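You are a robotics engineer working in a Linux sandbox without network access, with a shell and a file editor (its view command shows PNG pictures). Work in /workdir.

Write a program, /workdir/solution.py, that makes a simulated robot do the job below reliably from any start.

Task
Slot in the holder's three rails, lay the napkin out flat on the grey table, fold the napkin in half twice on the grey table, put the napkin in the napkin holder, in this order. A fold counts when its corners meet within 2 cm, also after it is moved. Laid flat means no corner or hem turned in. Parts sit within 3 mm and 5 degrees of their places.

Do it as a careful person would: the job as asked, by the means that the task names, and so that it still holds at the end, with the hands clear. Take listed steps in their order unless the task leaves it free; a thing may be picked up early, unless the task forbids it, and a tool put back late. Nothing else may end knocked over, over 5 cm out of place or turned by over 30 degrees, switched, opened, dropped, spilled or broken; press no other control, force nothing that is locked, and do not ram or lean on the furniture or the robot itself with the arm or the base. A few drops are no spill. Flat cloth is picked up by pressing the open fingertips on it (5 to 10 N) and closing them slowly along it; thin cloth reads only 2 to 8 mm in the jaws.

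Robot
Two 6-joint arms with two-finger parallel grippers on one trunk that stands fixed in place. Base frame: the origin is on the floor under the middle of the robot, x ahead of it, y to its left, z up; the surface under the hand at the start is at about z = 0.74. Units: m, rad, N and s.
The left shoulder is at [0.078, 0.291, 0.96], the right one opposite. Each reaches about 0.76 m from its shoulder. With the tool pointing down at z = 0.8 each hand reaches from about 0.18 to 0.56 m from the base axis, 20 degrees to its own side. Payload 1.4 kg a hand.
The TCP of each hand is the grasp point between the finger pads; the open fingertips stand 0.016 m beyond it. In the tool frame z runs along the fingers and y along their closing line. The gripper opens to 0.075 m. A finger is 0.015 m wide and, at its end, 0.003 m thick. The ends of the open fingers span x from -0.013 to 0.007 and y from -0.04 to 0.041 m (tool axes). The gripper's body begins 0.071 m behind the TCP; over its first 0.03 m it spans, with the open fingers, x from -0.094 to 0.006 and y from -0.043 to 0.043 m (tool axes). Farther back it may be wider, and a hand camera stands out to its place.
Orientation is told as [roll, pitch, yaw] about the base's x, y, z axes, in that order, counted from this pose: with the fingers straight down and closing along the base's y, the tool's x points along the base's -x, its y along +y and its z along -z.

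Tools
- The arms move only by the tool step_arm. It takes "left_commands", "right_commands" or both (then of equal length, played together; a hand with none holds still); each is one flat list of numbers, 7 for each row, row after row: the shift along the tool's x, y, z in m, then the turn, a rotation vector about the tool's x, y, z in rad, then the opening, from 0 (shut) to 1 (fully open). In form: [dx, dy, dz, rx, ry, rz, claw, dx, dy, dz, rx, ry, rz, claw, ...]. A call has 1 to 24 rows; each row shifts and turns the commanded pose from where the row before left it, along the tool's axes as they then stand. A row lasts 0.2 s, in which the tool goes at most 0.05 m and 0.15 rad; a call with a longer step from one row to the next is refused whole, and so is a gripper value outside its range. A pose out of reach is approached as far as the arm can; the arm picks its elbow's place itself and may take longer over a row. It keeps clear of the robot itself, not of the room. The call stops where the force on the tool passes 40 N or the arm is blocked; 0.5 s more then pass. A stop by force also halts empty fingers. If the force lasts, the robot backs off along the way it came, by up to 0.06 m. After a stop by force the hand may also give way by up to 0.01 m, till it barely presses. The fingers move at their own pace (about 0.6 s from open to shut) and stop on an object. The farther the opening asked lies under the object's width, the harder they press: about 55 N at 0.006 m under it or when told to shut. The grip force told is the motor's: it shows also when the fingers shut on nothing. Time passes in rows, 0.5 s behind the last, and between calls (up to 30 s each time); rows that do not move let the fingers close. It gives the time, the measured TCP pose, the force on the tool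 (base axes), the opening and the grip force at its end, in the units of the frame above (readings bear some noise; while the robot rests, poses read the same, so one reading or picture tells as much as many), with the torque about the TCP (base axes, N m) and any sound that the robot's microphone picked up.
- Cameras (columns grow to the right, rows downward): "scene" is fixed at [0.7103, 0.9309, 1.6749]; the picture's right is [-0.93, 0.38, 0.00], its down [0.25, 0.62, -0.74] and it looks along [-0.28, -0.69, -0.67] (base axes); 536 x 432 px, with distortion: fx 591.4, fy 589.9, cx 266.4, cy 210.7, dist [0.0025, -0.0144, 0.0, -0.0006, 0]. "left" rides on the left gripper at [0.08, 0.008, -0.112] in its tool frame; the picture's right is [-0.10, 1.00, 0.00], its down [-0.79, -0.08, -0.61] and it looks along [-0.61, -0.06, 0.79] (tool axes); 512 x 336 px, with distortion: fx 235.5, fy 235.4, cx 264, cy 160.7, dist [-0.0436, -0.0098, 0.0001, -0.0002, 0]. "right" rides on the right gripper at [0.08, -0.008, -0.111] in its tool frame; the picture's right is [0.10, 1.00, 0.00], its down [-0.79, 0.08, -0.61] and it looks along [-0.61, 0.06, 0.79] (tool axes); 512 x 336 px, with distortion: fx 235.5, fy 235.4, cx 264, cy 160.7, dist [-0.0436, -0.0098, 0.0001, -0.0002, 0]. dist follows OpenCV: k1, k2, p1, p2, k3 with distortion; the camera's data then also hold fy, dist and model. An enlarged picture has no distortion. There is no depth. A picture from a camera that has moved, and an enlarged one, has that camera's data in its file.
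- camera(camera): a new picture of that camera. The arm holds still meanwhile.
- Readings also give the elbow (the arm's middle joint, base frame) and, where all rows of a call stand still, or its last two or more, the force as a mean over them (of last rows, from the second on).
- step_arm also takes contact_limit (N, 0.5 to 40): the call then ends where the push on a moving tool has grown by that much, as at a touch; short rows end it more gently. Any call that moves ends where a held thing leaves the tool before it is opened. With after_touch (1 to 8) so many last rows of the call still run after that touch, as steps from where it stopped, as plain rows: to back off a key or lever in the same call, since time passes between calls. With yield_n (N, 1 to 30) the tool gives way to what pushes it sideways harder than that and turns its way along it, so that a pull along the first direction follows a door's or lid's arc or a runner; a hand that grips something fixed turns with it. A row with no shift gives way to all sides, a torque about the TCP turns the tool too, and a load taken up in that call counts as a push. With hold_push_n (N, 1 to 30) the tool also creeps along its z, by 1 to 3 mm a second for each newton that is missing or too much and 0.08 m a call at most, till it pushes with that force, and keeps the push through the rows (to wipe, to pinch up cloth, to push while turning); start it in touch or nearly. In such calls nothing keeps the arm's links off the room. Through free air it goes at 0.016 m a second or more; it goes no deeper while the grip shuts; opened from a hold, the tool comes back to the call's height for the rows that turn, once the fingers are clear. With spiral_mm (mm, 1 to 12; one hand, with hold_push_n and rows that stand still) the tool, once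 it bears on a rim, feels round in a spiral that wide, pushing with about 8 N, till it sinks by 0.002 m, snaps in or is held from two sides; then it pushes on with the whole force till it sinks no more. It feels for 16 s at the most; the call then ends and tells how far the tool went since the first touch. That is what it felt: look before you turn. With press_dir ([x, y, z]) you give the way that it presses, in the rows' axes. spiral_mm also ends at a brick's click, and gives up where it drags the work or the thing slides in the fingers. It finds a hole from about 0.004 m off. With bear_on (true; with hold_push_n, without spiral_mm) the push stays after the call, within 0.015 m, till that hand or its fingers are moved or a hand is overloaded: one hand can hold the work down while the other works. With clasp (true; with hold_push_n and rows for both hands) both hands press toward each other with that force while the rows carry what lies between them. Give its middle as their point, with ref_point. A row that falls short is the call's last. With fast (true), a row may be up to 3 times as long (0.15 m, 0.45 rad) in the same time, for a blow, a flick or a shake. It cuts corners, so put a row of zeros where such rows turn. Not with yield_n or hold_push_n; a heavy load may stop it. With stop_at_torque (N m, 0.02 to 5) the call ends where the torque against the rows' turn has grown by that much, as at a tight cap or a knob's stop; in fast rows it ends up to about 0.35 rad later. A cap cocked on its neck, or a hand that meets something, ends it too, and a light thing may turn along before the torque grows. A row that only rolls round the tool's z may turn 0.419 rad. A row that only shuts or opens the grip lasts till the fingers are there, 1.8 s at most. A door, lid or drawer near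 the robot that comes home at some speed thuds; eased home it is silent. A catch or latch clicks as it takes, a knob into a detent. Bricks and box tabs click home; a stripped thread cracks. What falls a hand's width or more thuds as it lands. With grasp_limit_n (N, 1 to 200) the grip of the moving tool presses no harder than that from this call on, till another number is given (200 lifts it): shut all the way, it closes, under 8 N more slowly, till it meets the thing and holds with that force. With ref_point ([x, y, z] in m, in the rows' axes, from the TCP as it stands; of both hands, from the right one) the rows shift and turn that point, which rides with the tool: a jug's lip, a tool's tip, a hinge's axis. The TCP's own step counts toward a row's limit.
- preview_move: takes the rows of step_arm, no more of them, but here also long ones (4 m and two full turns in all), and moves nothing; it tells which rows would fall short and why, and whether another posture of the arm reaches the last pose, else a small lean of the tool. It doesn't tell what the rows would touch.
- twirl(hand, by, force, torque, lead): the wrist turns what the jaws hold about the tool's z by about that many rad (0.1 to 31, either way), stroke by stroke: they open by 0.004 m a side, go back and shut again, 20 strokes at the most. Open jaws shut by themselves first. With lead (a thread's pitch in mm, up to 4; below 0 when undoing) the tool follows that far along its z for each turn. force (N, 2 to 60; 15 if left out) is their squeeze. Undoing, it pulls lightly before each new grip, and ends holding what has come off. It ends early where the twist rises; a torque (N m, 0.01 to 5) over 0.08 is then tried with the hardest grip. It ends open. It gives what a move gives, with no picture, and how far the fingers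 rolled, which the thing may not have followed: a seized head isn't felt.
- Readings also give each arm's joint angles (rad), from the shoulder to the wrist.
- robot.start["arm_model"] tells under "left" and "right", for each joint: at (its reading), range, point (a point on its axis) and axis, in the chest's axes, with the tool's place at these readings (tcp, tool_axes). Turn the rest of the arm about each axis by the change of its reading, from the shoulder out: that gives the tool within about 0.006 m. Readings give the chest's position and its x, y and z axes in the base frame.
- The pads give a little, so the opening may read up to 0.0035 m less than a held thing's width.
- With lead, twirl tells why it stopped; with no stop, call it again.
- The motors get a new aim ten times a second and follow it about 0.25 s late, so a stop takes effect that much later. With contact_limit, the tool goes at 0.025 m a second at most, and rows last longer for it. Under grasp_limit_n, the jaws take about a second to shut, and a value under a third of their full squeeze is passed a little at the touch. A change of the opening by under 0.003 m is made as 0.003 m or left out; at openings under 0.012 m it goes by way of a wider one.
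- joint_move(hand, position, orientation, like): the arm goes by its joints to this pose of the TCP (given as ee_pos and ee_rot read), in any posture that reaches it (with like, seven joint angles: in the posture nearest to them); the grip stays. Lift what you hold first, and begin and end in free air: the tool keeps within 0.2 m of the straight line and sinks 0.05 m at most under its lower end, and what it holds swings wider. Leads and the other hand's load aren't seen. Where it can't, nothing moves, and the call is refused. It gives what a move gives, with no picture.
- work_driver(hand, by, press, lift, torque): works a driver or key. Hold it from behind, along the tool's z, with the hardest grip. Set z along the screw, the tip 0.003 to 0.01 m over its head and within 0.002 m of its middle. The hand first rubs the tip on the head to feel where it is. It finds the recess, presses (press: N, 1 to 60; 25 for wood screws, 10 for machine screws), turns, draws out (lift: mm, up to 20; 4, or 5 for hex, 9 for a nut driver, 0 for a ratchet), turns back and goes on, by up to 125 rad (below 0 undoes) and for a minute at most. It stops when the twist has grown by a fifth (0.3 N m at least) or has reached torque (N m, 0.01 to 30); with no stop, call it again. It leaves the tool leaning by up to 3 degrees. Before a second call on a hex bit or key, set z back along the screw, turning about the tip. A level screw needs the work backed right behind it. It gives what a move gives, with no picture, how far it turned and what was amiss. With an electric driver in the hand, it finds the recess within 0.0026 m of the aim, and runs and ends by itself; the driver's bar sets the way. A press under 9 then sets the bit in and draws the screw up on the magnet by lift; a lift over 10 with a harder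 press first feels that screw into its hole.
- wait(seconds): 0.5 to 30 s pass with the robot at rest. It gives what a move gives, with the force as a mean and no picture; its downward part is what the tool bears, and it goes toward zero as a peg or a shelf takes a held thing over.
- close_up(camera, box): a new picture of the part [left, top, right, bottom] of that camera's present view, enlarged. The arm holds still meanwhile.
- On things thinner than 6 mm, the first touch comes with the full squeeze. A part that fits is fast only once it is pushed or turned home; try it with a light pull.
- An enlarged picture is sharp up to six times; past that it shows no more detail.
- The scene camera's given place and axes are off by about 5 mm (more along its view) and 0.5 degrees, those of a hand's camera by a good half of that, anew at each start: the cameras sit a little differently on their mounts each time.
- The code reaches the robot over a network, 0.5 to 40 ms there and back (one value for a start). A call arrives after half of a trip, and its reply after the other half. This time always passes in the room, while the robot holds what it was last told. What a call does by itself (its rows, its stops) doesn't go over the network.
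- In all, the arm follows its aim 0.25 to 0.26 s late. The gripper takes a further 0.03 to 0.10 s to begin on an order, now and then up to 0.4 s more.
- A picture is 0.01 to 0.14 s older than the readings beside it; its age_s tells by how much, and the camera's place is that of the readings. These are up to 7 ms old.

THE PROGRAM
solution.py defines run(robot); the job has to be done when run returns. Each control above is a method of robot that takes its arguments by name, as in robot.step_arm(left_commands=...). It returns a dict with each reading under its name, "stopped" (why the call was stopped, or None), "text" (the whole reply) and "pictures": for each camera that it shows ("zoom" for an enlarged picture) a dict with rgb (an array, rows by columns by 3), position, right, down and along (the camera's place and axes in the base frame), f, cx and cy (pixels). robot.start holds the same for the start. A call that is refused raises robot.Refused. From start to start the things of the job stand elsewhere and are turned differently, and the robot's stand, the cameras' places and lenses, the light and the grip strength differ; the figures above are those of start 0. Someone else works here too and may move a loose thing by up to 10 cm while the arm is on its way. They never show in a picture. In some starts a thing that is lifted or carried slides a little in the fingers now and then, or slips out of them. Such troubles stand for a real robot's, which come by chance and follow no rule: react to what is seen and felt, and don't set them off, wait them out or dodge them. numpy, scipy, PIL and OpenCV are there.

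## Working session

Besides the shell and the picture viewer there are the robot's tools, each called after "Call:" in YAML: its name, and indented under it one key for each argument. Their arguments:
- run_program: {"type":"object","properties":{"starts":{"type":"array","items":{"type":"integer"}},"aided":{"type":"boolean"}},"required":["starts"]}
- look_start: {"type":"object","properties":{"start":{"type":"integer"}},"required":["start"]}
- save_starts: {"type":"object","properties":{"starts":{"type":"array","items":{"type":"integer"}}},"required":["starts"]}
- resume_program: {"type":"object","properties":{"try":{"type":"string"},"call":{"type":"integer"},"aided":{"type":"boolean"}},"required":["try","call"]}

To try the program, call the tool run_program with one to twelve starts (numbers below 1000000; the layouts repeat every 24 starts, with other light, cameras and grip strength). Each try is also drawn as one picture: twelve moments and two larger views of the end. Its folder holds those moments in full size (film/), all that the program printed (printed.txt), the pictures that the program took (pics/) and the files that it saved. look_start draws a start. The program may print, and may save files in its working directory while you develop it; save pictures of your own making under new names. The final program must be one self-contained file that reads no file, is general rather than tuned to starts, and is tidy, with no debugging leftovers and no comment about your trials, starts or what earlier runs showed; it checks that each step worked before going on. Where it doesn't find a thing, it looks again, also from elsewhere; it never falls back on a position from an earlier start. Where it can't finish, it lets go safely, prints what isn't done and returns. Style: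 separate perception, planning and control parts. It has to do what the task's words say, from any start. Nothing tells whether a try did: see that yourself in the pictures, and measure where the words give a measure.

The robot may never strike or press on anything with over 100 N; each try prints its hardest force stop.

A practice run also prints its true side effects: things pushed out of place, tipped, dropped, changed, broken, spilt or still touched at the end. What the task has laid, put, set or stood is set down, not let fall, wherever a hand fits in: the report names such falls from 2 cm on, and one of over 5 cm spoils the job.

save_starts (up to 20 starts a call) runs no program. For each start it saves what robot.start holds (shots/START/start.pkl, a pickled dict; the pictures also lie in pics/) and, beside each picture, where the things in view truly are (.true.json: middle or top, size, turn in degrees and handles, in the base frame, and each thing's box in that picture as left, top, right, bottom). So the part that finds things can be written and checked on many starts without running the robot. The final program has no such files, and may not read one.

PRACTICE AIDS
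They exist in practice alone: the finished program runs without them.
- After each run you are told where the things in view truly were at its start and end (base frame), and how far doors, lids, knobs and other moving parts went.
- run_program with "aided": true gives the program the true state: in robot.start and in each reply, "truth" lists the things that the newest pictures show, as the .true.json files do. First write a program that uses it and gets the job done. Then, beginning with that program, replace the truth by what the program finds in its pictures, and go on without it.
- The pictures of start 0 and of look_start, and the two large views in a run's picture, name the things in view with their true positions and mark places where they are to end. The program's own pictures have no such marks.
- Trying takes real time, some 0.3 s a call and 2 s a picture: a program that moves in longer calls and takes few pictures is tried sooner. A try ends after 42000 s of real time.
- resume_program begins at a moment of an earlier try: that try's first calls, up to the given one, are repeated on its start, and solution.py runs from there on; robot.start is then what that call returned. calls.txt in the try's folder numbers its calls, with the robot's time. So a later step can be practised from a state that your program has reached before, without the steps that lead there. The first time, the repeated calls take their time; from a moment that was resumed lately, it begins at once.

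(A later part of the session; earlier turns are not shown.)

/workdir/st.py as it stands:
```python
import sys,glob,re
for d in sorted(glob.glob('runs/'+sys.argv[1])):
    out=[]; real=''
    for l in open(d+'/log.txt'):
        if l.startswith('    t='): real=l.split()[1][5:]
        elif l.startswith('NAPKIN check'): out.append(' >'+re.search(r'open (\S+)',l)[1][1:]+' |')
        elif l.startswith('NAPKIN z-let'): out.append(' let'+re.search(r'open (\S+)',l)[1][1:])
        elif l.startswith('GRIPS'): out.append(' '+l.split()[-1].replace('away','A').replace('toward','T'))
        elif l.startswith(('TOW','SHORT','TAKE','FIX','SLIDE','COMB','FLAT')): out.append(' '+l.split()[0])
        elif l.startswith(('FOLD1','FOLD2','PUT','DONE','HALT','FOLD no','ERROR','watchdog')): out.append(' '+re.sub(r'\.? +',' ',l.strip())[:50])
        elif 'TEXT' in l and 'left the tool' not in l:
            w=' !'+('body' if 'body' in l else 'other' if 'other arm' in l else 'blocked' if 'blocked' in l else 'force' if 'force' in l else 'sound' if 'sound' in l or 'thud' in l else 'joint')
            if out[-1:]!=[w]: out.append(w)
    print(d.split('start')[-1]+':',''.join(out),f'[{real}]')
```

Call:
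run_program:
  starts: [144,145,146,147,148,149,150,151,152,153,154,155]
  aided: true

```text
start 144: the program ran to its end; ended at 1035 s after 661 calls; force stops 0; side effects: napkin is still touched; picture: runs/111_start144/film.png
truly, at the start (base frame, m): rhinestone rail middle [0.286, 0.281, 0.752], turned -99.0 degrees; rhinestone rail middle [0.338, 0.252, 0.752], turned 87.0 degrees; rhinestone rail middle [0.372, 0.257, 0.752], turned -89.0 degrees; napkin middle [0.458, -0.136, 0.755], its own corners [[0.472, -0.083, 0.741], [0.554, -0.101, 0.756], [0.523, -0.224, 0.741], [0.333, -0.131, 0.741]], 37% lying open; grey table top [0.595, -0.02, 0.74], turned -90.0 degrees; napkin holder top [0.54, 0.255, 0.748], turned -90.0 degrees; napkin holder middle [0.54, 0.255, 0.766], turned -90.0 degrees; little drawer middle [0.344, 0.505, 0.755], turned -90.0 degrees; little drawer middle [0.499, 0.465, 0.755], turned -90.0 degrees
truly, at the end (base frame, m): rhinestone rail middle [0.539, 0.14, 0.76], turned 180.0 degrees; rhinestone rail middle [0.538, 0.37, 0.76], turned -180.0 degrees; rhinestone rail middle [0.655, 0.255, 0.76], turned -90.0 degrees; napkin middle [0.564, -0.11, 1.018], its own corners [[0.597, -0.012, 1.018], [0.597, -0.16, 1.069], [0.539, -0.188, 0.83], [0.592, -0.218, 1.046]], 13% lying open; grey table top [0.595, -0.02, 0.74], turned -90.0 degrees; napkin holder top [0.54, 0.255, 0.748], turned -90.0 degrees; napkin holder middle [0.54, 0.255, 0.766], turned -90.0 degrees; red tape gun middle [0.449, -0.526, 0.769], turned 10.0 degrees
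truly, parts that move: brown carton left wall turns from 90 (shut) to 0 (open) degrees: 2 at the start, 2 to 2 on the way, 2 at the end; brown carton left top flap turns from 90 (shut) to 0 (open) degrees: 0 at the start, 0 to 0 on the way, 0 at the end; brown carton left bottom flap turns from 90 (shut) to 0 (open) degrees: 0 at the start, 0 to 0 on the way, 0 at the end; brown carton front bottom flap turns from 90 (shut) to 0 (open) degrees: 0 at the start, 0 to 0 on the way, 0 at the end

start 145: the program ran to its end; ended at 685 s after 450 calls; force stops 0; side effects: none; picture: runs/111_start145/film.png
truly, at the start (base frame, m): rhinestone rail middle [0.287, 0.23, 0.752], turned -85.0 degrees; rhinestone rail middle [0.336, 0.361, 0.752], turned -96.0 degrees; rhinestone rail middle [0.384, 0.341, 0.752], turned -88.0 degrees; napkin middle [0.424, -0.054, 0.756], its own corners [[0.466, -0.03, 0.741], [0.476, -0.049, 0.758], [0.451, -0.189, 0.741], [0.314, -0.009, 0.741]], 33% lying open; grey table top [0.595, 0.03, 0.74], turned -90.0 degrees; napkin holder top [0.54, 0.305, 0.748], turned -90.0 degrees; napkin holder middle [0.54, 0.305, 0.766], turned -90.0 degrees; little drawer middle [0.344, 0.555, 0.755], turned -90.0 degrees; little drawer middle [0.499, 0.515, 0.755], turned -90.0 degrees
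truly, at the end (base frame, m): rhinestone rail middle [0.539, 0.19, 0.76], turned 0.0 degrees; rhinestone rail middle [0.539, 0.42, 0.76], turned -180.0 degrees; rhinestone rail middle [0.655, 0.306, 0.76], turned 90.0 degrees; napkin middle [0.445, -0.123, 0.741], its own corners [[0.271, 0.031, 0.741], [0.603, 0.051, 0.741], [0.62, -0.282, 0.741], [0.285, -0.296, 0.741]], 100% lying open; grey table top [0.595, 0.03, 0.74], turned -90.0 degrees; napkin holder top [0.54, 0.305, 0.748], turned -90.0 degrees; little drawer middle [0.344, 0.555, 0.755], turned -90.0 degrees; red tape gun middle [0.449, -0.476, 0.769], turned 10.0 degrees; little drawer middle [0.499, 0.515, 0.755], turned -90.0 degrees; brown carton left bottom flap middle [0.358, -0.665, 0.748], turned to 0.0 degrees (shut 90.0, open 0.0); little drawer middle [0.344, 0.68, 0.755], turned -90.0 degrees; napkin holder middle [0.54, 0.305, 0.766], turned -90.0 degrees; brown carton front bottom flap middle [0.354, -0.69, 0.742], turned to 0.0 degrees (shut 90.0, open 0.0); brown carton left wall middle [0.445, -0.665, 0.748], turned to 2.0 degrees (shut 90.0, open 0.0); brown carton middle [0.445, -0.69, 0.742], turned -90.0 degrees; chest top middle [0.505, 0.658, 0.755], turned -90.0 degrees
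truly, parts that move: brown carton left bottom flap turns from 90 (shut) to 0 (open) degrees: 0 at the start, 0 to 0 on the way, 0 at the end; brown carton front bottom flap turns from 90 (shut) to 0 (open) degrees: 0 at the start, 0 to 0 on the way, 0 at the end; brown carton left wall turns from 90 (shut) to 0 (open) degrees: 2 at the start, 2 to 2 on the way, 2 at the end; brown carton left top flap turns from 90 (shut) to 0 (open) degrees: 0 at the start, 0 to 0 on the way, 0 at the end
Not done: the napkin does not lie folded in the holder.

start 146: the program ran to its end; ended at 578 s after 411 calls; force stops 0; side effects: none; picture: runs/111_start146/film.png
truly, at the start (base frame, m): rhinestone rail middle [0.293, 0.263, 0.752], turned -86.0 degrees; rhinestone rail middle [0.34, 0.225, 0.752], turned -86.0 degrees; rhinestone rail middle [0.379, 0.228, 0.752], turned -91.0 degrees; napkin middle [0.462, -0.142, 0.756], its own corners [[0.494, -0.1, 0.741], [0.538, -0.131, 0.757], [0.489, -0.286, 0.741], [0.357, -0.078, 0.741]], 32% lying open; grey table top [0.595, -0.07, 0.74], turned -90.0 degrees; napkin holder top [0.54, 0.205, 0.748], turned -90.0 degrees; napkin holder middle [0.54, 0.205, 0.766], turned -90.0 degrees; little drawer middle [0.344, 0.455, 0.755], turned -90.0 degrees; little drawer middle [0.499, 0.415, 0.755], turned -90.0 degrees; little drawer middle [0.344, 0.58, 0.755], turned -90.0 degrees
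truly, at the end (base frame, m): rhinestone rail middle [0.54, 0.092, 0.76], turned 1.0 degrees; rhinestone rail middle [0.536, 0.322, 0.76], turned 1.0 degrees; rhinestone rail middle [0.653, 0.208, 0.76], turned -89.0 degrees; napkin middle [0.526, 0.204, 0.751], its own corners [[0.443, 0.13, 0.753], [0.446, 0.13, 0.749], [0.449, 0.126, 0.749], [0.444, 0.128, 0.749]], 26% lying open; grey table top [0.595, -0.07, 0.74], turned -90.0 degrees; napkin holder top [0.538, 0.207, 0.748], turned -89.0 degrees; little drawer middle [0.344, 0.455, 0.755], turned -90.0 degrees; little drawer middle [0.499, 0.415, 0.755], turned -90.0 degrees; red tape gun middle [0.449, -0.576, 0.769], turned 10.0 degrees; chest top middle [0.505, 0.558, 0.755], turned -90.0 degrees; napkin holder middle [0.538, 0.207, 0.766], turned -89.0 degrees; brown carton left bottom flap middle [0.358, -0.765, 0.748], turned to 0.0 degrees (shut 90.0, open 0.0); brown carton left wall middle [0.445, -0.765, 0.748], turned to 2.0 degrees (shut 90.0, open 0.0); brown carton front bottom flap middle [0.354, -0.79, 0.742], turned to 0.0 degrees (shut 90.0, open 0.0)
truly, parts that move: brown carton left bottom flap turns from 90 (shut) to 0 (open) degrees: 0 at the start, 0 to 0 on the way, 0 at the end; brown carton left wall turns from 90 (shut) to 0 (open) degrees: 2 at the start, 2 to 2 on the way, 2 at the end; brown carton front bottom flap turns from 90 (shut) to 0 (open) degrees: 0 at the start, 0 to 0 on the way, 0 at the end
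Done: the rails are slotted in and the folded napkin lies in the holder.

start 147: the program ran to its end; ended at 1198 s after 777 calls; force stops 0; side effects: napkin is still touched; picture: runs/111_start147/film.png
truly, at the start (base frame, m): rhinestone rail middle [0.255, 0.262, 0.752], turned -94.0 degrees; rhinestone rail middle [0.207, 0.322, 0.752], turned 90.0 degrees; rhinestone rail middle [0.297, 0.345, 0.752], turned 89.0 degrees; napkin middle [0.425, -0.049, 0.754], its own corners [[0.468, -0.017, 0.741], [0.518, -0.084, 0.741], [0.451, -0.183, 0.741], [0.314, 0.034, 0.741]], 36% lying open; grey table top [0.545, 0.03, 0.74], turned -90.0 degrees; napkin holder top [0.49, 0.305, 0.748], turned -90.0 degrees; napkin holder middle [0.49, 0.305, 0.766], turned -90.0 degrees; little drawer middle [0.449, 0.515, 0.755], turned -90.0 degrees; little drawer middle [0.294, 0.555, 0.755], turned -90.0 degrees; chest top middle [0.455, 0.658, 0.755], turned -90.0 degrees; little drawer middle [0.294, 0.68, 0.755], turned -90.0 degrees
truly, at the end (base frame, m): rhinestone rail middle [0.488, 0.42, 0.76], turned 0.0 degrees; rhinestone rail middle [0.489, 0.191, 0.76], turned 0.0 degrees; rhinestone rail middle [0.604, 0.306, 0.76], turned -90.0 degrees; napkin middle [0.506, -0.129, 0.743], its own corners [[0.405, 0.024, 0.741], [0.407, 0.024, 0.741], [0.69, -0.149, 0.741], [0.685, -0.153, 0.741]], 50% lying open; grey table top [0.545, 0.03, 0.74], turned -90.0 degrees; napkin holder top [0.49, 0.306, 0.748], turned -90.0 degrees; red tape gun middle [0.399, -0.476, 0.769], turned 10.0 degrees; brown carton left top flap middle [0.483, -0.665, 0.748], turned to 0.0 degrees (shut 90.0, open 0.0); brown carton front top flap middle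 [0.487, -0.69, 0.742], turned to 0.0 degrees (shut 90.0, open 0.0); brown carton left wall middle [0.395, -0.665, 0.748], turned to 2.0 degrees (shut 90.0, open 0.0); napkin holder middle [0.49, 0.306, 0.766], turned -90.0 degrees
truly, parts that move: brown carton left bottom flap turns from 90 (shut) to 0 (open) degrees: 0 at the start, 0 to 0 on the way, 0 at the end; brown carton left wall turns from 90 (shut) to 0 (open) degrees: 2 at the start, 2 to 2 on the way, 2 at the end; brown carton front bottom flap turns from 90 (shut) to 0 (open) degrees: 0 at the start, 0 to 0 on the way, 0 at the end; brown carton left top flap turns from 90 (shut) to 0 (open) degrees: 0 at the start, 0 to 0 on the way, 0 at the end; brown carton front top flap turns from 90 (shut) to 0 (open) degrees: 0 at the start, 0 to 0 on the way, 0 at the end

start 148: the program ran to its end; ended at 527 s after 370 calls; force stops 0; side effects: none; picture: runs/111_start148/film.png
truly, at the start (base frame, m): rhinestone rail middle [0.3, 0.164, 0.752], turned -93.0 degrees; rhinestone rail middle [0.338, 0.188, 0.752], turned -92.0 degrees; rhinestone rail middle [0.381, 0.176, 0.752], turned -94.0 degrees; napkin middle [0.415, -0.202, 0.757], its own corners [[0.457, -0.169, 0.741], [0.469, -0.221, 0.79], [0.443, -0.327, 0.741], [0.331, -0.13, 0.741]], 30% lying open; grey table top [0.595, -0.07, 0.74], turned -90.0 degrees; napkin holder top [0.54, 0.205, 0.748], turned -90.0 degrees; napkin holder middle [0.54, 0.205, 0.766], turned -90.0 degrees; little drawer middle [0.344, 0.455, 0.755], turned -90.0 degrees; little drawer middle [0.499, 0.415, 0.755], turned -90.0 degrees
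truly, at the end (base frame, m): rhinestone rail middle [0.541, 0.091, 0.76], turned 0.0 degrees; rhinestone rail middle [0.538, 0.321, 0.76], turned 0.0 degrees; rhinestone rail middle [0.654, 0.207, 0.76], turned -90.0 degrees; napkin middle [0.522, 0.203, 0.751], its own corners [[0.434, 0.136, 0.757], [0.438, 0.136, 0.749], [0.44, 0.126, 0.751], [0.434, 0.135, 0.75]], 26% lying open; grey table top [0.595, -0.07, 0.74], turned -90.0 degrees; napkin holder top [0.539, 0.206, 0.748], turned -90.0 degrees; little drawer middle [0.344, 0.455, 0.755], turned -90.0 degrees; little drawer middle [0.344, 0.58, 0.755], turned -90.0 degrees; little drawer middle [0.499, 0.415, 0.755], turned -90.0 degrees; red tape gun middle [0.449, -0.576, 0.769], turned 10.0 degrees; chest top middle [0.505, 0.558, 0.755], turned -90.0 degrees; napkin holder middle [0.539, 0.206, 0.766], turned -90.0 degrees; brown carton left bottom flap middle [0.358, -0.765, 0.748], turned to 0.0 degrees (shut 90.0, open 0.0); chest base middle [0.495, 0.73, 0.812], turned -90.0 degrees; brown carton left wall middle [0.445, -0.765, 0.748], turned to 2.0 degrees (shut 90.0, open 0.0); brown carton front bottom flap middle [0.354, -0.79, 0.742], turned to 0.0 degrees (shut 90.0, open 0.0)
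truly, parts that move: brown carton left bottom flap turns from 90 (shut) to 0 (open) degrees: 0 at the start, 0 to 0 on the way, 0 at the end; brown carton left wall turns from 90 (shut) to 0 (open) degrees: 2 at the start, 2 to 2 on the way, 2 at the end; brown carton front bottom flap turns from 90 (shut) to 0 (open) degrees: 0 at the start, 0 to 0 on the way, 0 at the end
Done: the rails are slotted in and the folded napkin lies in the holder.

start 149: the program ran to its end; ended at 1041 s after 657 calls; force stops 0; side effects: napkin is still touched; picture: runs/111_start149/film.png
truly, at the start (base frame, m): rhinestone rail middle [0.275, 0.223, 0.752], turned -90.0 degrees; rhinestone rail middle [0.333, 0.14, 0.752], turned -84.0 degrees; rhinestone rail middle [0.389, 0.204, 0.752], turned -89.0 degrees; napkin middle [0.512, -0.21, 0.759], its own corners [[0.538, -0.168, 0.741], [0.608, -0.231, 0.743], [0.516, -0.357, 0.741], [0.448, -0.176, 0.741]], 30% lying open; grey table top [0.595, -0.07, 0.74], turned -90.0 degrees; napkin holder top [0.54, 0.205, 0.748], turned -90.0 degrees; napkin holder middle [0.54, 0.205, 0.766], turned -90.0 degrees; little drawer middle [0.344, 0.455, 0.755], turned -90.0 degrees; little drawer middle [0.499, 0.415, 0.755], turned -90.0 degrees
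truly, at the end (base frame, m): rhinestone rail middle [0.539, 0.092, 0.76], turned 0.0 degrees; rhinestone rail middle [0.537, 0.321, 0.76], turned 1.0 degrees; rhinestone rail middle [0.653, 0.208, 0.76], turned -89.0 degrees; napkin middle [0.304, -0.091, 0.753], its own corners [[0.304, 0.081, 0.756], [0.367, -0.117, 0.755], [0.277, -0.272, 0.745], [0.288, 0.003, 0.756]], 25% lying open; grey table top [0.595, -0.07, 0.74], turned -90.0 degrees; napkin holder top [0.539, 0.206, 0.748], turned -90.0 degrees; napkin holder middle [0.539, 0.206, 0.766], turned -90.0 degrees; little drawer middle [0.344, 0.455, 0.755], turned -90.0 degrees; little drawer middle [0.499, 0.415, 0.755], turned -90.0 degrees
truly, parts that move: brown carton left wall turns from 90 (shut) to 0 (open) degrees: 2 at the start, 2 to 2 on the way, 2 at the end; brown carton left bottom flap turns from 90 (shut) to 0 (open) degrees: 0 at the start, 0 to 0 on the way, 0 at the end; brown carton front bottom flap turns from 90 (shut) to 0 (open) degrees: 0 at the start, 0 to 0 on the way, 0 at the end

start 150: the program ran to its end; ended at 1320 s after 822 calls; force stops 0; side effects: napkin is still touched; picture: runs/111_start150/film.png
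truly, at the start (base frame, m): rhinestone rail middle [0.229, 0.191, 0.752], turned 97.0 degrees; rhinestone rail middle [0.286, 0.133, 0.752], turned -93.0 degrees; rhinestone rail middle [0.339, 0.021, 0.752], turned -90.0 degrees; napkin middle [0.435, -0.24, 0.757], its own corners [[0.47, -0.215, 0.741], [0.519, -0.275, 0.741], [0.443, -0.365, 0.741], [0.34, -0.149, 0.742]], 32% lying open; grey table top [0.545, -0.17, 0.74], turned -90.0 degrees; napkin holder top [0.49, 0.105, 0.748], turned -90.0 degrees; little drawer middle [0.294, 0.48, 0.755], turned -90.0 degrees; little drawer middle [0.294, 0.355, 0.755], turned -90.0 degrees; chest top middle [0.455, 0.458, 0.755], turned -90.0 degrees; little drawer middle [0.449, 0.315, 0.755], turned -90.0 degrees; chest base middle [0.445, 0.63, 0.812], turned -90.0 degrees; pearl cap middle [0.305, 0.73, 0.753], turned -90.0 degrees; pearl cap middle [0.255, 0.73, 0.753], turned -90.0 degrees; grooved post middle [0.375, 0.755, 0.807], turned -90.0 degrees; pearl cap middle [0.305, 0.78, 0.753], turned -90.0 degrees; pearl cap middle [0.255, 0.78, 0.753], turned -90.0 degrees
truly, at the end (base frame, m): rhinestone rail middle [0.49, -0.008, 0.76], turned -179.0 degrees; rhinestone rail middle [0.487, 0.222, 0.76], turned 1.0 degrees; rhinestone rail middle [0.604, 0.108, 0.76], turned -89.0 degrees; napkin middle [0.386, -0.233, 0.742], its own corners [[0.2, -0.375, 0.741], [0.528, -0.415, 0.741], [0.57, -0.086, 0.741], [0.257, -0.091, 0.741]], 95% lying open; grey table top [0.545, -0.17, 0.74], turned -90.0 degrees; napkin holder top [0.488, 0.106, 0.748], turned -89.0 degrees; napkin holder middle [0.488, 0.106, 0.766], turned -89.0 degrees; red tape gun middle [0.399, -0.676, 0.769], turned 10.0 degrees

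start 151: the program ran to its end; ended at 1160 s after 798 calls; force stops 0; side effects: napkin on the floor; picture: runs/111_start151/film.png
truly, at the start (base frame, m): rhinestone rail middle [0.203, 0.166, 0.752], turned -91.0 degrees; rhinestone rail middle [0.236, 0.188, 0.752], turned -92.0 degrees; rhinestone rail middle [0.274, 0.16, 0.752], turned -93.0 degrees; napkin middle [0.356, -0.144, 0.757], its own corners [[0.411, -0.12, 0.741], [0.461, -0.184, 0.754], [0.333, -0.251, 0.746], [0.279, -0.039, 0.741]], 34% lying open; grey table top [0.495, -0.07, 0.74], turned -90.0 degrees; napkin holder top [0.44, 0.205, 0.748], turned -90.0 degrees; napkin holder middle [0.44, 0.205, 0.766], turned -90.0 degrees; little drawer middle [0.399, 0.415, 0.755], turned -90.0 degrees; little drawer middle [0.244, 0.455, 0.755], turned -90.0 degrees
truly, at the end (base frame, m): rhinestone rail middle [0.439, 0.091, 0.76], turned 0.0 degrees; rhinestone rail middle [0.439, 0.321, 0.76], turned 0.0 degrees; rhinestone rail middle [0.555, 0.206, 0.76], turned -90.0 degrees; grey table top [0.495, -0.07, 0.74], turned -90.0 degrees; napkin holder top [0.44, 0.206, 0.748], turned -90.0 degrees; little drawer middle [0.244, 0.455, 0.755], turned -90.0 degrees; little drawer middle [0.399, 0.415, 0.755], turned -90.0 degrees; red tape gun middle [0.349, -0.576, 0.769], turned 10.0 degrees; napkin holder middle [0.44, 0.206, 0.766], turned -90.0 degrees; chest leaflet middle [0.643, 0.58, 0.873], turned -90.0 degrees; brown carton left wall middle [0.345, -0.765, 0.748], turned to 2.0 degrees (shut 90.0, open 0.0); brown carton left bottom flap middle [0.258, -0.765, 0.748], turned to 0.0 degrees (shut 90.0, open 0.0); brown carton left top flap middle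 [0.433, -0.765, 0.748], turned to 0.0 degrees (shut 90.0, open 0.0); brown carton middle [0.345, -0.79, 0.742], turned -90.0 degrees; brown carton front bottom flap middle [0.254, -0.79, 0.742], turned to 0.0 degrees (shut 90.0, open 0.0)
truly, parts that move: brown carton left bottom flap turns from 90 (shut) to 0 (open) degrees: 0 at the start, 0 to 0 on the way, 0 at the end; brown carton left wall turns from 90 (shut) to 0 (open) degrees: 2 at the start, 2 to 2 on the way, 2 at the end; brown carton left top flap turns from 90 (shut) to 0 (open) degrees: 0 at the start, 0 to 0 on the way, 0 at the end; brown carton front bottom flap turns from 90 (shut) to 0 (open) degrees: 0 at the start, 0 to 0 on the way, 0 at the end; brown carton front top flap turns from 90 (shut) to 0 (open) degrees: 0 at the start, 0 to 0 on the way, 0 at the end
Not done: the napkin was not found.

start 152: the program ran to its end; ended at 1167 s after 790 calls; force stops 0; side effects: napkin is still touched; picture: runs/111_start152/film.png
truly, at the start (base frame, m): rhinestone rail middle [0.228, 0.154, 0.752], turned -89.0 degrees; rhinestone rail middle [0.267, 0.079, 0.752], turned -87.0 degrees; rhinestone rail middle [0.306, 0.007, 0.752], turned -88.0 degrees; napkin middle [0.447, -0.193, 0.756], its own corners [[0.462, -0.139, 0.741], [0.539, -0.176, 0.741], [0.497, -0.276, 0.741], [0.325, -0.155, 0.741]], 33% lying open; grey table top [0.545, -0.12, 0.74], turned -90.0 degrees; napkin holder top [0.49, 0.155, 0.748], turned -90.0 degrees; napkin holder middle [0.49, 0.155, 0.766], turned -90.0 degrees; little drawer middle [0.294, 0.405, 0.755], turned -90.0 degrees; little drawer middle [0.449, 0.365, 0.755], turned -90.0 degrees
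truly, at the end (base frame, m): rhinestone rail middle [0.489, 0.041, 0.76], turned 0.0 degrees; rhinestone rail middle [0.604, 0.155, 0.76], turned -90.0 degrees; rhinestone rail middle [0.489, 0.271, 0.76], turned 0.0 degrees; napkin middle [0.407, -0.154, 0.743], its own corners [[0.24, 0.001, 0.741], [0.536, 0.023, 0.741], [0.585, -0.297, 0.741], [0.274, -0.325, 0.751]], 92% lying open; grey table top [0.545, -0.12, 0.74], turned -90.0 degrees; napkin holder top [0.49, 0.155, 0.748], turned -90.0 degrees; napkin holder middle [0.49, 0.155, 0.766], turned -90.0 degrees; red tape gun middle [0.399, -0.626, 0.769], turned 10.0 degrees; little drawer middle [0.449, 0.365, 0.755], turned -90.0 degrees; little drawer middle [0.294, 0.405, 0.755], turned -90.0 degrees
truly, parts that move: brown carton left bottom flap turns from 90 (shut) to 0 (open) degrees: 0 at the start, 0 to 0 on the way, 0 at the end

start 153: the program ran to its end; ended at 633 s after 415 calls; force stops 0; side effects: none; picture: runs/111_start153/film.png
truly, at the start (base frame, m): rhinestone rail middle [0.286, 0.138, 0.752], turned 85.0 degrees; rhinestone rail middle [0.339, 0.204, 0.752], turned -90.0 degrees; rhinestone rail middle [0.379, 0.207, 0.752], turned -93.0 degrees; napkin middle [0.43, -0.233, 0.756], its own corners [[0.448, -0.18, 0.741], [0.523, -0.227, 0.741], [0.456, -0.31, 0.741], [0.299, -0.184, 0.742]], 35% lying open; grey table top [0.595, -0.07, 0.74], turned -90.0 degrees; napkin holder top [0.54, 0.205, 0.748], turned -90.0 degrees; napkin holder middle [0.54, 0.205, 0.766], turned -90.0 degrees; little drawer middle [0.344, 0.455, 0.755], turned -90.0 degrees; little drawer middle [0.499, 0.415, 0.755], turned -90.0 degrees
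truly, at the end (base frame, m): rhinestone rail middle [0.539, 0.092, 0.76], turned -180.0 degrees; rhinestone rail middle [0.539, 0.321, 0.76], turned 0.0 degrees; rhinestone rail middle [0.654, 0.207, 0.76], turned -90.0 degrees; napkin middle [0.525, 0.197, 0.751], its own corners [[0.438, 0.127, 0.751], [0.44, 0.131, 0.758], [0.438, 0.128, 0.749], [0.438, 0.127, 0.75]], 25% lying open; grey table top [0.595, -0.07, 0.74], turned -90.0 degrees; napkin holder top [0.539, 0.206, 0.748], turned -90.0 degrees; little drawer middle [0.344, 0.455, 0.755], turned -90.0 degrees; little drawer middle [0.344, 0.58, 0.755], turned -90.0 degrees; red tape gun middle [0.449, -0.576, 0.769], turned 10.0 degrees; little drawer middle [0.499, 0.415, 0.755], turned -90.0 degrees; chest top middle [0.505, 0.558, 0.755], turned -90.0 degrees; napkin holder middle [0.539, 0.206, 0.766], turned -90.0 degrees; brown carton left bottom flap middle [0.358, -0.765, 0.748], turned to 0.0 degrees (shut 90.0, open 0.0); chest base middle [0.495, 0.73, 0.812], turned -90.0 degrees; brown carton left wall middle [0.445, -0.765, 0.748], turned to 2.0 degrees (shut 90.0, open 0.0); brown carton front bottom flap middle [0.354, -0.79, 0.742], turned to 0.0 degrees (shut 90.0, open 0.0)
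truly, parts that move: brown carton left bottom flap turns from 90 (shut) to 0 (open) degrees: 0 at the start, 0 to 0 on the way, 0 at the end; brown carton front bottom flap turns from 90 (shut) to 0 (open) degrees: 0 at the start, 0 to 0 on the way, 0 at the end; brown carton left wall turns from 90 (shut) to 0 (open) degrees: 2 at the start, 2 to 2 on the way, 2 at the end; brown carton left top flap turns from 90 (shut) to 0 (open) degrees: 0 at the start, 0 to 0 on the way, 0 at the end
Done: the rails are slotted in and the folded napkin lies in the holder.

start 154: the program ran to its end; ended at 502 s after 320 calls; force stops 0; side effects: none; picture: runs/111_start154/film.png
truly, at the start (base frame, m): rhinestone rail middle [0.191, 0.121, 0.752], turned -86.0 degrees; rhinestone rail middle [0.231, 0.157, 0.752], turned -89.0 degrees; rhinestone rail middle [0.271, 0.047, 0.752], turned -91.0 degrees; napkin middle [0.432, -0.236, 0.757], its own corners [[0.458, -0.188, 0.741], [0.526, -0.21, 0.751], [0.45, -0.307, 0.751], [0.31, -0.251, 0.741]], 33% lying open; grey table top [0.495, -0.12, 0.74], turned -90.0 degrees; napkin holder top [0.44, 0.155, 0.748], turned -90.0 degrees; napkin holder middle [0.44, 0.155, 0.766], turned -90.0 degrees; little drawer middle [0.399, 0.365, 0.755], turned -90.0 degrees; little drawer middle [0.244, 0.405, 0.755], turned -90.0 degrees
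truly, at the end (base frame, m): rhinestone rail middle [0.173, 0.122, 0.746], turned -72.0 degrees; rhinestone rail middle [0.438, 0.271, 0.76], turned 0.0 degrees; rhinestone rail middle [0.554, 0.156, 0.76], turned -90.0 degrees; napkin middle [0.432, -0.236, 0.757], its own corners [[0.458, -0.188, 0.741], [0.526, -0.21, 0.751], [0.45, -0.307, 0.751], [0.31, -0.251, 0.741]], 33% lying open; grey table top [0.495, -0.12, 0.74], turned -90.0 degrees; napkin holder top [0.439, 0.155, 0.748], turned -90.0 degrees; little drawer middle [0.244, 0.405, 0.755], turned -90.0 degrees; little drawer middle [0.399, 0.365, 0.755], turned -90.0 degrees; red tape gun middle [0.349, -0.626, 0.769], turned 10.0 degrees; napkin holder middle [0.439, 0.155, 0.766], turned -90.0 degrees; chest leaflet middle [0.644, 0.53, 0.873], turned -90.0 degrees
truly, parts that move: brown carton left wall turns from 90 (shut) to 0 (open) degrees: 2 at the start, 2 to 2 on the way, 2 at the end
Not done: the rails are not all slotted in.

start 155: the program ran to its end; ended at 911 s after 611 calls; force stops 0; side effects: none; picture: runs/111_start155/film.png
truly, at the start (base frame, m): rhinestone rail middle [0.286, 0.272, 0.752], turned -87.0 degrees; rhinestone rail middle [0.337, 0.311, 0.752], turned -88.0 degrees; rhinestone rail middle [0.38, 0.295, 0.752], turned -88.0 degrees; napkin middle [0.44, -0.113, 0.756], its own corners [[0.479, -0.082, 0.741], [0.528, -0.141, 0.742], [0.477, -0.198, 0.742], [0.338, -0.049, 0.741]], 27% lying open; grey table top [0.595, -0.02, 0.74], turned -90.0 degrees; napkin holder top [0.54, 0.255, 0.748], turned -90.0 degrees; napkin holder middle [0.54, 0.255, 0.766], turned -90.0 degrees; little drawer middle [0.344, 0.505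, 0.755], turned -90.0 degrees; little drawer middle [0.499, 0.465, 0.755], turned -90.0 degrees
truly, at the end (base frame, m): rhinestone rail middle [0.54, 0.141, 0.76], turned 0.0 degrees; rhinestone rail middle [0.539, 0.37, 0.76], turned 0.0 degrees; rhinestone rail middle [0.655, 0.257, 0.76], turned -90.0 degrees; napkin middle [0.523, 0.247, 0.752], its own corners [[0.447, 0.163, 0.749], [0.443, 0.17, 0.754], [0.442, 0.177, 0.75], [0.454, 0.162, 0.749]], 26% lying open; grey table top [0.595, -0.02, 0.74], turned -90.0 degrees; napkin holder top [0.54, 0.256, 0.748], turned -90.0 degrees; little drawer middle [0.344, 0.505, 0.755], turned -90.0 degrees; red tape gun middle [0.449, -0.526, 0.769], turned 10.0 degrees; little drawer middle [0.344, 0.63, 0.755], turned -90.0 degrees; little drawer middle [0.499, 0.465, 0.755], turned -90.0 degrees; chest top middle [0.505, 0.608, 0.755], turned -90.0 degrees; brown carton left bottom flap middle [0.358, -0.715, 0.748], turned to 0.0 degrees (shut 90.0, open 0.0); napkin holder middle [0.54, 0.256, 0.766], turned -90.0 degrees; brown carton front bottom flap middle [0.354, -0.74, 0.742], turned to 0.0 degrees (shut 90.0, open 0.0); brown carton left wall middle [0.445, -0.715, 0.748], turned to 2.0 degrees (shut 90.0, open 0.0); brown carton middle [0.445, -0.74, 0.742], turned -90.0 degrees
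truly, parts that move: brown carton left wall turns from 90 (shut) to 0 (open) degrees: 2 at the start, 2 to 2 on the way, 2 at the end; brown carton left top flap turns from 90 (shut) to 0 (open) degrees: 0 at the start, 0 to 0 on the way, 0 at the end; brown carton left bottom flap turns from 90 (shut) to 0 (open) degrees: 0 at the start, 0 to 0 on the way, 0 at the end; brown carton front bottom flap turns from 90 (shut) to 0 (open) degrees: 0 at the start, 0 to 0 on the way, 0 at the end
Done: the rails are slotted in and the folded napkin lies in the holder.
```

```bash
cd /workdir; python st.py '111*'; python ly.py '111*'
```

```text
144:  >.37 | Tf:a2 >.35 | Tfn*:1c >.62 | COMB >.82 | T*:1c >.68 | Tf*:0- >.6 | Tf*:1c >.58 | Tfn:03 >.6 | COMB >.81 | T*:03 >.71 | COMB >.8 | T*:03 >.69 | COMB >.62 | T:0d >.72 | COMB >.81 | T*:0d >.7 | COMB >.81 | T:0 TOW >.35 | Tf*:ac >.34 | Tn*:0- >.37 | SLIDE >.38 | Tf:a3 watchdog [2087]
145:  >.33 | Tf*:a2 >.36 | Tfn*:12 >.78 | COMB >.98 | FLAT FOLD1 False >.98 | FLAT FOLD1 False T*:12 >.87 | COMB >.96 | FLAT FOLD1 False >.96 | FLAT FOLD1 False T*:12 >.87 | COMB >.97 | FLAT FOLD1 False >.97 | FLAT FOLD1 False Tf*:03 >.83 | COMB >.0 | FLAT FOLD1 False >.0 | FLAT FOLD1 False HALT the napkin does not lie folded in the holder [1102]
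146:  >.32 | T*:32 >.86 | COMB >.99 | FLAT FOLD1 True >.26 | FOLD2 True SLIDE >.27 | SLIDE >.26 | SLIDE >.26 | >.26 | >.26 | >.26 | DONE [942]
147:  >.36 | T*:32 >.69 | COMB >.99 | FLAT FOLD1 True >.26 | FOLD2 True SLIDE >.27 | SLIDE >.26 | >.26 | >.26 | >.26 | >.26 | PUT False >.26 | Tfn*:-- >.22 | Tf:12 >.17 | SLIDE >.18 | Tfn:bd >.18 | SLIDE >.17 | SLIDE >.18 | T:b0 TAKE >.18 | Tfn:-d TAKE >.18 | SLIDE >.18 | SLIDE >.19 | Tf*:b0 TAKE >.19 | Tn:- TOW >.18 | Tn:-3 >.29 | SLIDE >.31 | Tfn*:2d >.61 | Tfn*:1a >.69 | COMB >.91 | >.88 | COMB >.98 | FLAT watchdog [2099]
148:  >.3 | T*:32 >.83 | COMB >.99 | FLAT FOLD1 True >.26 | FOLD2 True SLIDE >.27 | SLIDE >.25 | >.26 | DONE [887]
149:  >.3 | SLIDE >.61 | SLIDE >.63 | Tf*:-1 >.63 | Tf:d2 >.69 | COMB >.99 | FLAT FOLD1 False >.26 | SLIDE >.27 | Tn*:3c >.28 | Tf*:31 >.27 | Tfn*:32 >.16 | SLIDE >.17 | SLIDE >.19 | Tf:-c >.22 | Tfn:3b >.24 | SLIDE >.25 | SLIDE >.26 | Tf*:a3 >.46 | Tn:a2 >.32 | SLIDE >.33 | T:a2 TAKE >.33 | Tfn:a1 >.3 | Tf*:d2 >.29 | Tfn:01 watchdog [2100]
150:  >.32 | T*:32 >.77 | COMB >.0 | Tf*:01 >.84 | COMB >.99 | >.97 | COMB !body >.99 | FLAT FOLD1 True >.27 | FOLD2 True SLIDE >.27 | SLIDE >.28 | >.28 | >.28 | >.28 | >.28 | PUT False >.28 | SLIDE >.27 | Tfn*:-- >.38 | Tfn:10 >.83 | COMB !body >.96 | >.9 | COMB >.98 | >.92 | COMB !body >.96 | SLIDE >.98 | Tf*:01 >.82 | COMB >.99 | >.98 | >.95 | COMB watchdog [2098]
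151:  >.34 | T*:3c >.75 | COMB >.99 | FLAT FOLD1 True >.33 | FOLD2 False >.33 | Tn*:0- >.39 | SLIDE >.4 | Tfn:03 >.46 | Tfn*:02 >.33 | SLIDE >.37 | Tf*:12 >.64 | COMB >.96 | >.93 | COMB >.97 | FLAT FOLD1 True >.27 | FOLD2 True SLIDE >.27 | SLIDE >.27 | SLIDE >.27 | >.27 | >.27 | >.27 | >.27 | PUT False >.27 | Tn*:-3 >.63 | Tf*:32 !other !body >.67 | COMB >.28 | HALT the napkin was not found [2088]
152:  >.33 | T:3- >.52 | Tf*:0b >.54 | Tfn*:3- >.5 | Tf:0- >.55 | Tfn:32 >.82 | COMB >.98 | Tf*:01 >.78 | COMB >.98 | FLAT FOLD1 True >.26 | FOLD2 True SLIDE >.26 | SLIDE >.26 | SLIDE >.27 | >.27 | >.27 | >.27 | >.27 | PUT False >.27 | Tn*:-- >.56 | Tn:-- >.59 | T:2- >.51 | Tfn:b- >.62 | COMB >.85 | >.83 | COMB >.99 | FLAT watchdog [2100]
153:  >.35 | T:3- >.67 | SLIDE >.69 | SLIDE >.65 | T*:03 >.93 | COMB >.98 | FLAT FOLD1 True >.26 | FOLD2 True SLIDE >.27 | SLIDE >.27 | >.25 | DONE [1067]
154:  !body HALT the rails are not all slotted in [481]
155:  >.27 | T*:3c >.74 | COMB >.98 | FLAT FOLD1 False >.44 | Tn:32 >.58 | Tfn*:01 >.57 | Tf*:32 >.35 | Tn*:0c >.74 | COMB >.96 | >.86 | COMB >.97 | FLAT FOLD1 True >.27 | FOLD2 True SLIDE >.27 | SLIDE >.27 | >.26 | DONE [1676]
111_start144 
111_start145 HALT the napkin does not lie folded in the holder

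111_start146 
  pinch L294 R293 | laid F-4,5 N-4,1 | before F-4,5 N-3,2 | ready F-4,5 N-3,2 | 
    check4 9,-6 1,3 5,3 =11 | {165x168 r6} | check4 8,-5 1,3 4,3 =10 | {160x166 r4} | check4 8,-5 1,3 5,2 =10 | {158x167 r4} | check4 8,-5 1,3 6,2 =10 | {158x167 r5} | check4 8,-5 1,3 6,2 =10 | {158x167 r5} | check4 8,-5 1,3 6,2 =10 | {158x167 r6} | scooped 0.0028 | z-tow 9,-3 3,4 6,4 =9 | check4 3,4 -2,2 -3,0 =7 | {165x165 r5}
111_start147 
  pinch L294 R252 | laid F-6,6 N-4,-1 | before F-6,6 N-4,1 | ready F-5,5 N-4,1 | 
    check4 10,-6 5,-3 7,-2 =11 | {166x171 r8} | check4 11,-5 6,-4 8,-3 =12 | {160x167 r8} | check4 10,-5 5,-4 7,-4 =11 | {160x166 r8} | check4 10,-5 5,-4 7,-4 =11 | {160x166 r8} | check4 10,-5 5,-4 7,-4 =11 | {160x166 r8} | check4 10,-5 5,-4 7,-4 =11 | {160x166 r8} | check4 10,-5 5,-4 7,-4 =11 | {160x166 r8} | {312x323 r209} | {328x249 r137} | {330x268 r236} | {329x264 r165} | {330x266 r233} | {330x273 r251} | {330x273 r250} | {330x272 r249} | {330x270 r248} | {330x290 r266} | {330x276 r247} | {330x278 r246} | {330x330 r248} | {269x330 r195} | {330x278 r155} | {249x287 r25} | {270x306 r43} | {329x310 r29} | {307x320 r29} | {331x331 r9} | 
  pinch L292 R284 | laid F3,7 N3,1
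111_start148 
  pinch L294 R295 | laid F-5,0 N-3,-2 | before F-6,0 N-3,1 | ready F-5,0 N-2,0 | 
    check4 17,-6 8,1 10,0 =18 | {164x168 r10} | check4 17,-5 7,2 11,0 =17 | {159x165 r7} | check4 16,-5 7,2 11,0 =16 | {156x165 r9} | scooped 0.003 | z-tow 17,-1 7,4 7,4 =17 | check4 3,10 -4,1 -4,0 =11 | {163x166 r7}
111_start149 
  pinch L290 R289 | {330x244 r225} | {330x271 r228} | {330x275 r223} | {225x304 r147} | {330x269 r159} | {329x249 r140} | {330x253 r215} | {330x212 r110} | {330x288 r224} | {330x281 r212} | {330x282 r208} | {252x238 r56} | {241x296 r130} | {267x250 r135} | {267x250 r135} | {253x251 r101} | {330x323 r242}
111_start150 
  pinch L296 R295 | laid F-4,3 N-4,1 | before F-4,2 N-5,2 | ready F-4,3 N-4,1 | 
    check4 15,-3 10,-11 10,-12 =15 | {170x173 r10} | check4 15,-4 11,-12 10,-13 =16 | {164x171 r7} | check4 15,-4 12,-12 11,-13 =17 | {165x167 r7} | check4 15,-4 12,-12 11,-13 =17 | {165x167 r7} | check4 15,-4 12,-12 11,-13 =17 | {165x167 r7} | check4 15,-4 12,-12 11,-13 =17 | {165x167 r7} | check4 15,-4 12,-12 11,-13 =17 | {165x167 r7} | {299x309 r138} | {296x314 r149} | {210x283 r75} | {283x335 r20} | {326x330 r9} | {318x315 r25} | {333x331 r29} | {328x316 r33} | {329x326 r25} | {331x334 r23} | {280x338 r12} | {332x333 r8} | {330x334 r25} | {330x331 r35}
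111_start151 
  pinch L297 R247 | laid F3,-15 N3,-3 | before F1,-12 N3,-3 | ready F1,-11 N3,-3 | 
    check4 31,-7 -40,-36 58,116 =180 | {194x186 r45} | {222x239 r88} | {297x236 r62} | {229x295 r108} | {244x290 r93} | {330x330 r244} | {326x324 r221} | {251x307 r54} | {329x326 r41} | {329x319 r35} | {331x324 r12} | 
  pinch L296 R288 | laid F6,-2 N8,2 | before F6,-2 N8,1 | ready F5,-2 N9,-1 | 
    check4 4,-2 5,-6 -6,-6 =10 | {167x172 r8} | check4 5,-2 6,-7 3,-11 =11 | {167x168 r6} | check4 5,-2 6,-6 2,-12 =12 | {167x167 r6} | check4 5,-2 6,-6 3,-12 =12 | {167x167 r7} | check4 5,-2 6,-6 3,-12 =12 | {167x167 r7} | check4 5,-2 6,-6 3,-12 =12 | {167x167 r7} | check4 5,-2 6,-6 3,-12 =12 | {167x167 r7} | check4 5,-2 6,-6 3,-12 =12 | {167x167 r7} | {307x308 r126} | {297x257 r71} | {275x278 r44} | HALT the napkin was not found

111_start152 
  pinch L290 R298 | laid F4,0 N8,1 | before F3,-1 N8,1 | ready F3,-1 N7,2 | 
    check4 7,-6 10,-6 1,-4 =11 | {168x172 r6} | check4 7,-6 11,-6 3,-5 =12 | {164x170 r6} | check4 8,-6 11,-6 2,-5 =12 | {162x167 r6} | check4 8,-7 10,-7 4,-9 =12 | {162x167 r6} | check4 8,-7 10,-7 4,-9 =12 | {162x167 r6} | check4 8,-7 10,-7 4,-9 =12 | {162x167 r6} | check4 8,-7 10,-7 4,-9 =12 | {162x167 r6} | check4 8,-7 10,-7 4,-9 =12 | {162x167 r6} | {305x316 r122} | {305x251 r66} | {283x294 r74} | {265x275 r77} | {268x296 r58} | {330x310 r50} | {309x329 r59} | {335x334 r6}
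111_start153 
  pinch L298 R282 | laid F5,-8 N7,-2 | before F5,-8 N6,-1 | ready F4,-8 N7,-2 | 
    check4 4,-1 1,0 -5,0 =9 | {165x169 r6} | check4 3,-1 1,-1 -6,-2 =9 | {166x166 r4} | check4 4,-1 1,-1 -6,-2 =10 | {165x165 r5} | scooped 0.0029 | z-tow 4,0 2,0 -3,-2 =7 | check4 0,1 0,1 2,-3 =4 | {162x164 r6}
111_start154 HALT the rails are not all slotted in

111_start155 
  pinch L298 R267 | {226x300 r98} | {274x309 r130} | {240x316 r68} | {330x308 r210} | {302x310 r61} | {324x330 r15} | {322x304 r26} | {331x325 r3} | 
  pinch L291 R292 | laid F3,-4 N5,3 | before F3,-4 N4,3 | ready F3,-4 N5,2 | 
    check4 21,-18 13,-6 11,-5 =27 | {160x164 r9} | check4 23,-16 16,-7 13,-6 =28 | {170x165 r11} | check4 23,-16 16,-7 12,-6 =28 | {172x168 r12} | scooped 0.0027 | z-tow 25,-10 21,-3 17,-1 =27 | check4 12,15 5,14 1,7 =19 | {171x167 r7}
```

```bash
cd /workdir; for s in 147 150 151 146; do grep -E "^  over|^SHEET" runs/111_start$s/log.txt | awk '/\[1[56][0-9]\. 1[67]/' | sed -n 4,5p; done; grep -vE "^    t=|  pic|NAPKIN|GAPS" runs/111_start145/log.txt | grep -A14 -m1 "^FLAT" | cut -c1-200; for s in 149 155; do grep -A12 -m1 "NAPKIN z-pinched" runs/111_start$s/log.txt | grep -E "t=|TEXT|FOLD" | sed 's/rot=.*F=/F=/' | cut -c1-220; done
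```

```text
SHEET [474. -52.] -1.51 [160. 166.] rim [8. 6. 6. 3. 3.] unseen 0 place [474. -52.] -1.51
SHEET [474. -52.] -1.51 [160. 166.] rim [8. 6. 6. 3. 3.] unseen 0 place [474. -52.] -1.51
SHEET [ 488. -250.] -1.5 [165. 167.] rim [7. 5. 4. 3. 3.] unseen 0 place [ 488. -250.] -1.51
SHEET [ 488. -250.] -1.5 [165. 167.] rim [7. 5. 4. 3. 3.] unseen 0 place [ 488. -250.] -1.5
SHEET [ 421. -149.] -1.56 [167. 167.] rim [7. 5. 4. 3. 3.] unseen 0 place [ 415. -146.] -1.52
SHEET [ 421. -149.] -1.56 [167. 167.] rim [7. 5. 4. 3. 3.] unseen 0 place [ 421. -149.] -1.56
SHEET [ 527. -151.] -1.53 [158. 167.] rim [5. 5. 4. 3. 3.] unseen 0 place [ 525. -146.] -1.49
SHEET [ 527. -151.] -1.53 [158. 167.] rim [5. 4. 4. 3. 3.] unseen 0 place [ 527. -151.] -1.53
FLAT
  RESYNC left [-1.  0.  0.  0.  0. -2.] 345.5 
FOLD1 False
SHEET [ 445. -141.] 0.06 [333. 331.] rim [7. 6. 5. 4. 3.] unseen 3 place [ 420. -125.] 0.0
  RESYNC right [ 2.  1.  0.  2. -4. -2.] 353.3 
  over right [-20.1   0.    0. ] -0.006 [322. 320.] [nan  9. nan  2.]
CHECKPOINT flat_247 call 247
FLAT
  RESYNC left [ 0.  2.  0. -4.  2.  0.] 361.0 
FOLD1 False
CHECKPOINT round_255 call 255
AREA 1.00
  hems [(np.float64(-3.6), [0.26, 0.01], [0.28, -0.32]), (np.float64(-2.0), [0.6, 0.03], [0.6, -0.29]), (np.float64(-1.0), [0.6, -0.29], [0.28, -0.32])] -3.6
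GRIPS [([0.264, 0.006], 0.7, 0.0), ([0.277, -0.32], 0.7, 0.0)] toward*:12
  re-aim left [-2.  2.  0.] 0.7 -> 0.6
    TEXT stopped in row 15 (right hand): the held thing left the tool; the commanded pose is now the measured one
    t=464.5 real=699 l n=23 tip=[451.3  74.5 915.9] miss=[12.4 31.4  3.5] F=[-0.2, 0.1, 0.2] w=0.0019 gf=25.4 stopped in row 15 (right hand): the held thing left the tool; the commanded pose is now the measured one
    t=464.5 real=699 r n=23 tip=[ 595.1 -143.   914.9] miss=[118.1  93.    5.8] F=[-0.6, -0.1, -1.3] w=0.0 gf=0.1 stopped in row 15 (right hand): the held thing left the tool; the commanded pose is now the measured one
FOLD1 False
    t=467.5 real=708 l n=12 tip=[456.   71.3 772.2] miss=[ -5.2   3.2 -16.6] F=[-0.5, 0.0, 8.5] w=0.0019 gf=25.9 
    t=469.6 real=714 l n=7 tip=[428.3  71.8 821.1] miss=[ 0.9 -0.1  1. ] F=[1.0, 0.3, -2.7] w=0.0399 gf=0.0 
    t=473.2 real=716 l n=15 tip=[288.9 418.9 941.1] miss=[ 1.1  1.1 -1.1] F=[4.2, 2.0, 1.5] w=0.0399 gf=0.1 
    t=473.2 real=716 r n=15 tip=[ 288.6 -420.   941. ] miss=[ 1.4  0.  -1. ] F=[4.7, -1.0, 0.0] w=0.0 gf=0.1 
    TEXT stopped in row 10 (right hand): the held thing left the tool; the commanded pose is now the measured one
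    t=352.9 real=466 l n=24 tip=[472.9  20.9 884.6] miss=[-10.9  87.   33.4] F=[0.3, 0.5, 0.4] w=0.0018 gf=48.5 stopped in row 10 (right hand): the held thing left the tool; the commanded pose is now the measured one
    t=352.9 real=466 r n=24 tip=[ 522.7 -236.   885.8] miss=[194.5 187.8  32.7] F=[-0.3, -0.1, -0.7] w=0.0006 gf=0.2 stopped in row 10 (right hand): the held thing left the tool; the commanded pose is now the measured on
FOLD1 False
    t=355.4 real=474 l n=10 tip=[474.7  21.  754.8] miss=[-1.1  1.7 -2.4] F=[1.7, 0.0, 2.6] w=0.0018 gf=48.3 
    t=357.6 real=479 l n=7 tip=[463.   29.4 819.2] miss=[0.4 0.1 2. ] F=[1.3, -0.1, -2.8] w=0.0399 gf=0.0 
    t=361.6 real=481 l n=17 tip=[290.9 419.1 942.8] miss=[-0.9  0.9 -2.8] F=[4.5, 1.3, 1.3] w=0.0399 gf=0.1 
    t=361.6 real=481 r n=17 tip=[ 288.8 -417.1  940.9] miss=[ 1.2 -2.9 -0.9] F=[4.7, -0.7, 0.7] w=0.0006 gf=0.0 
```

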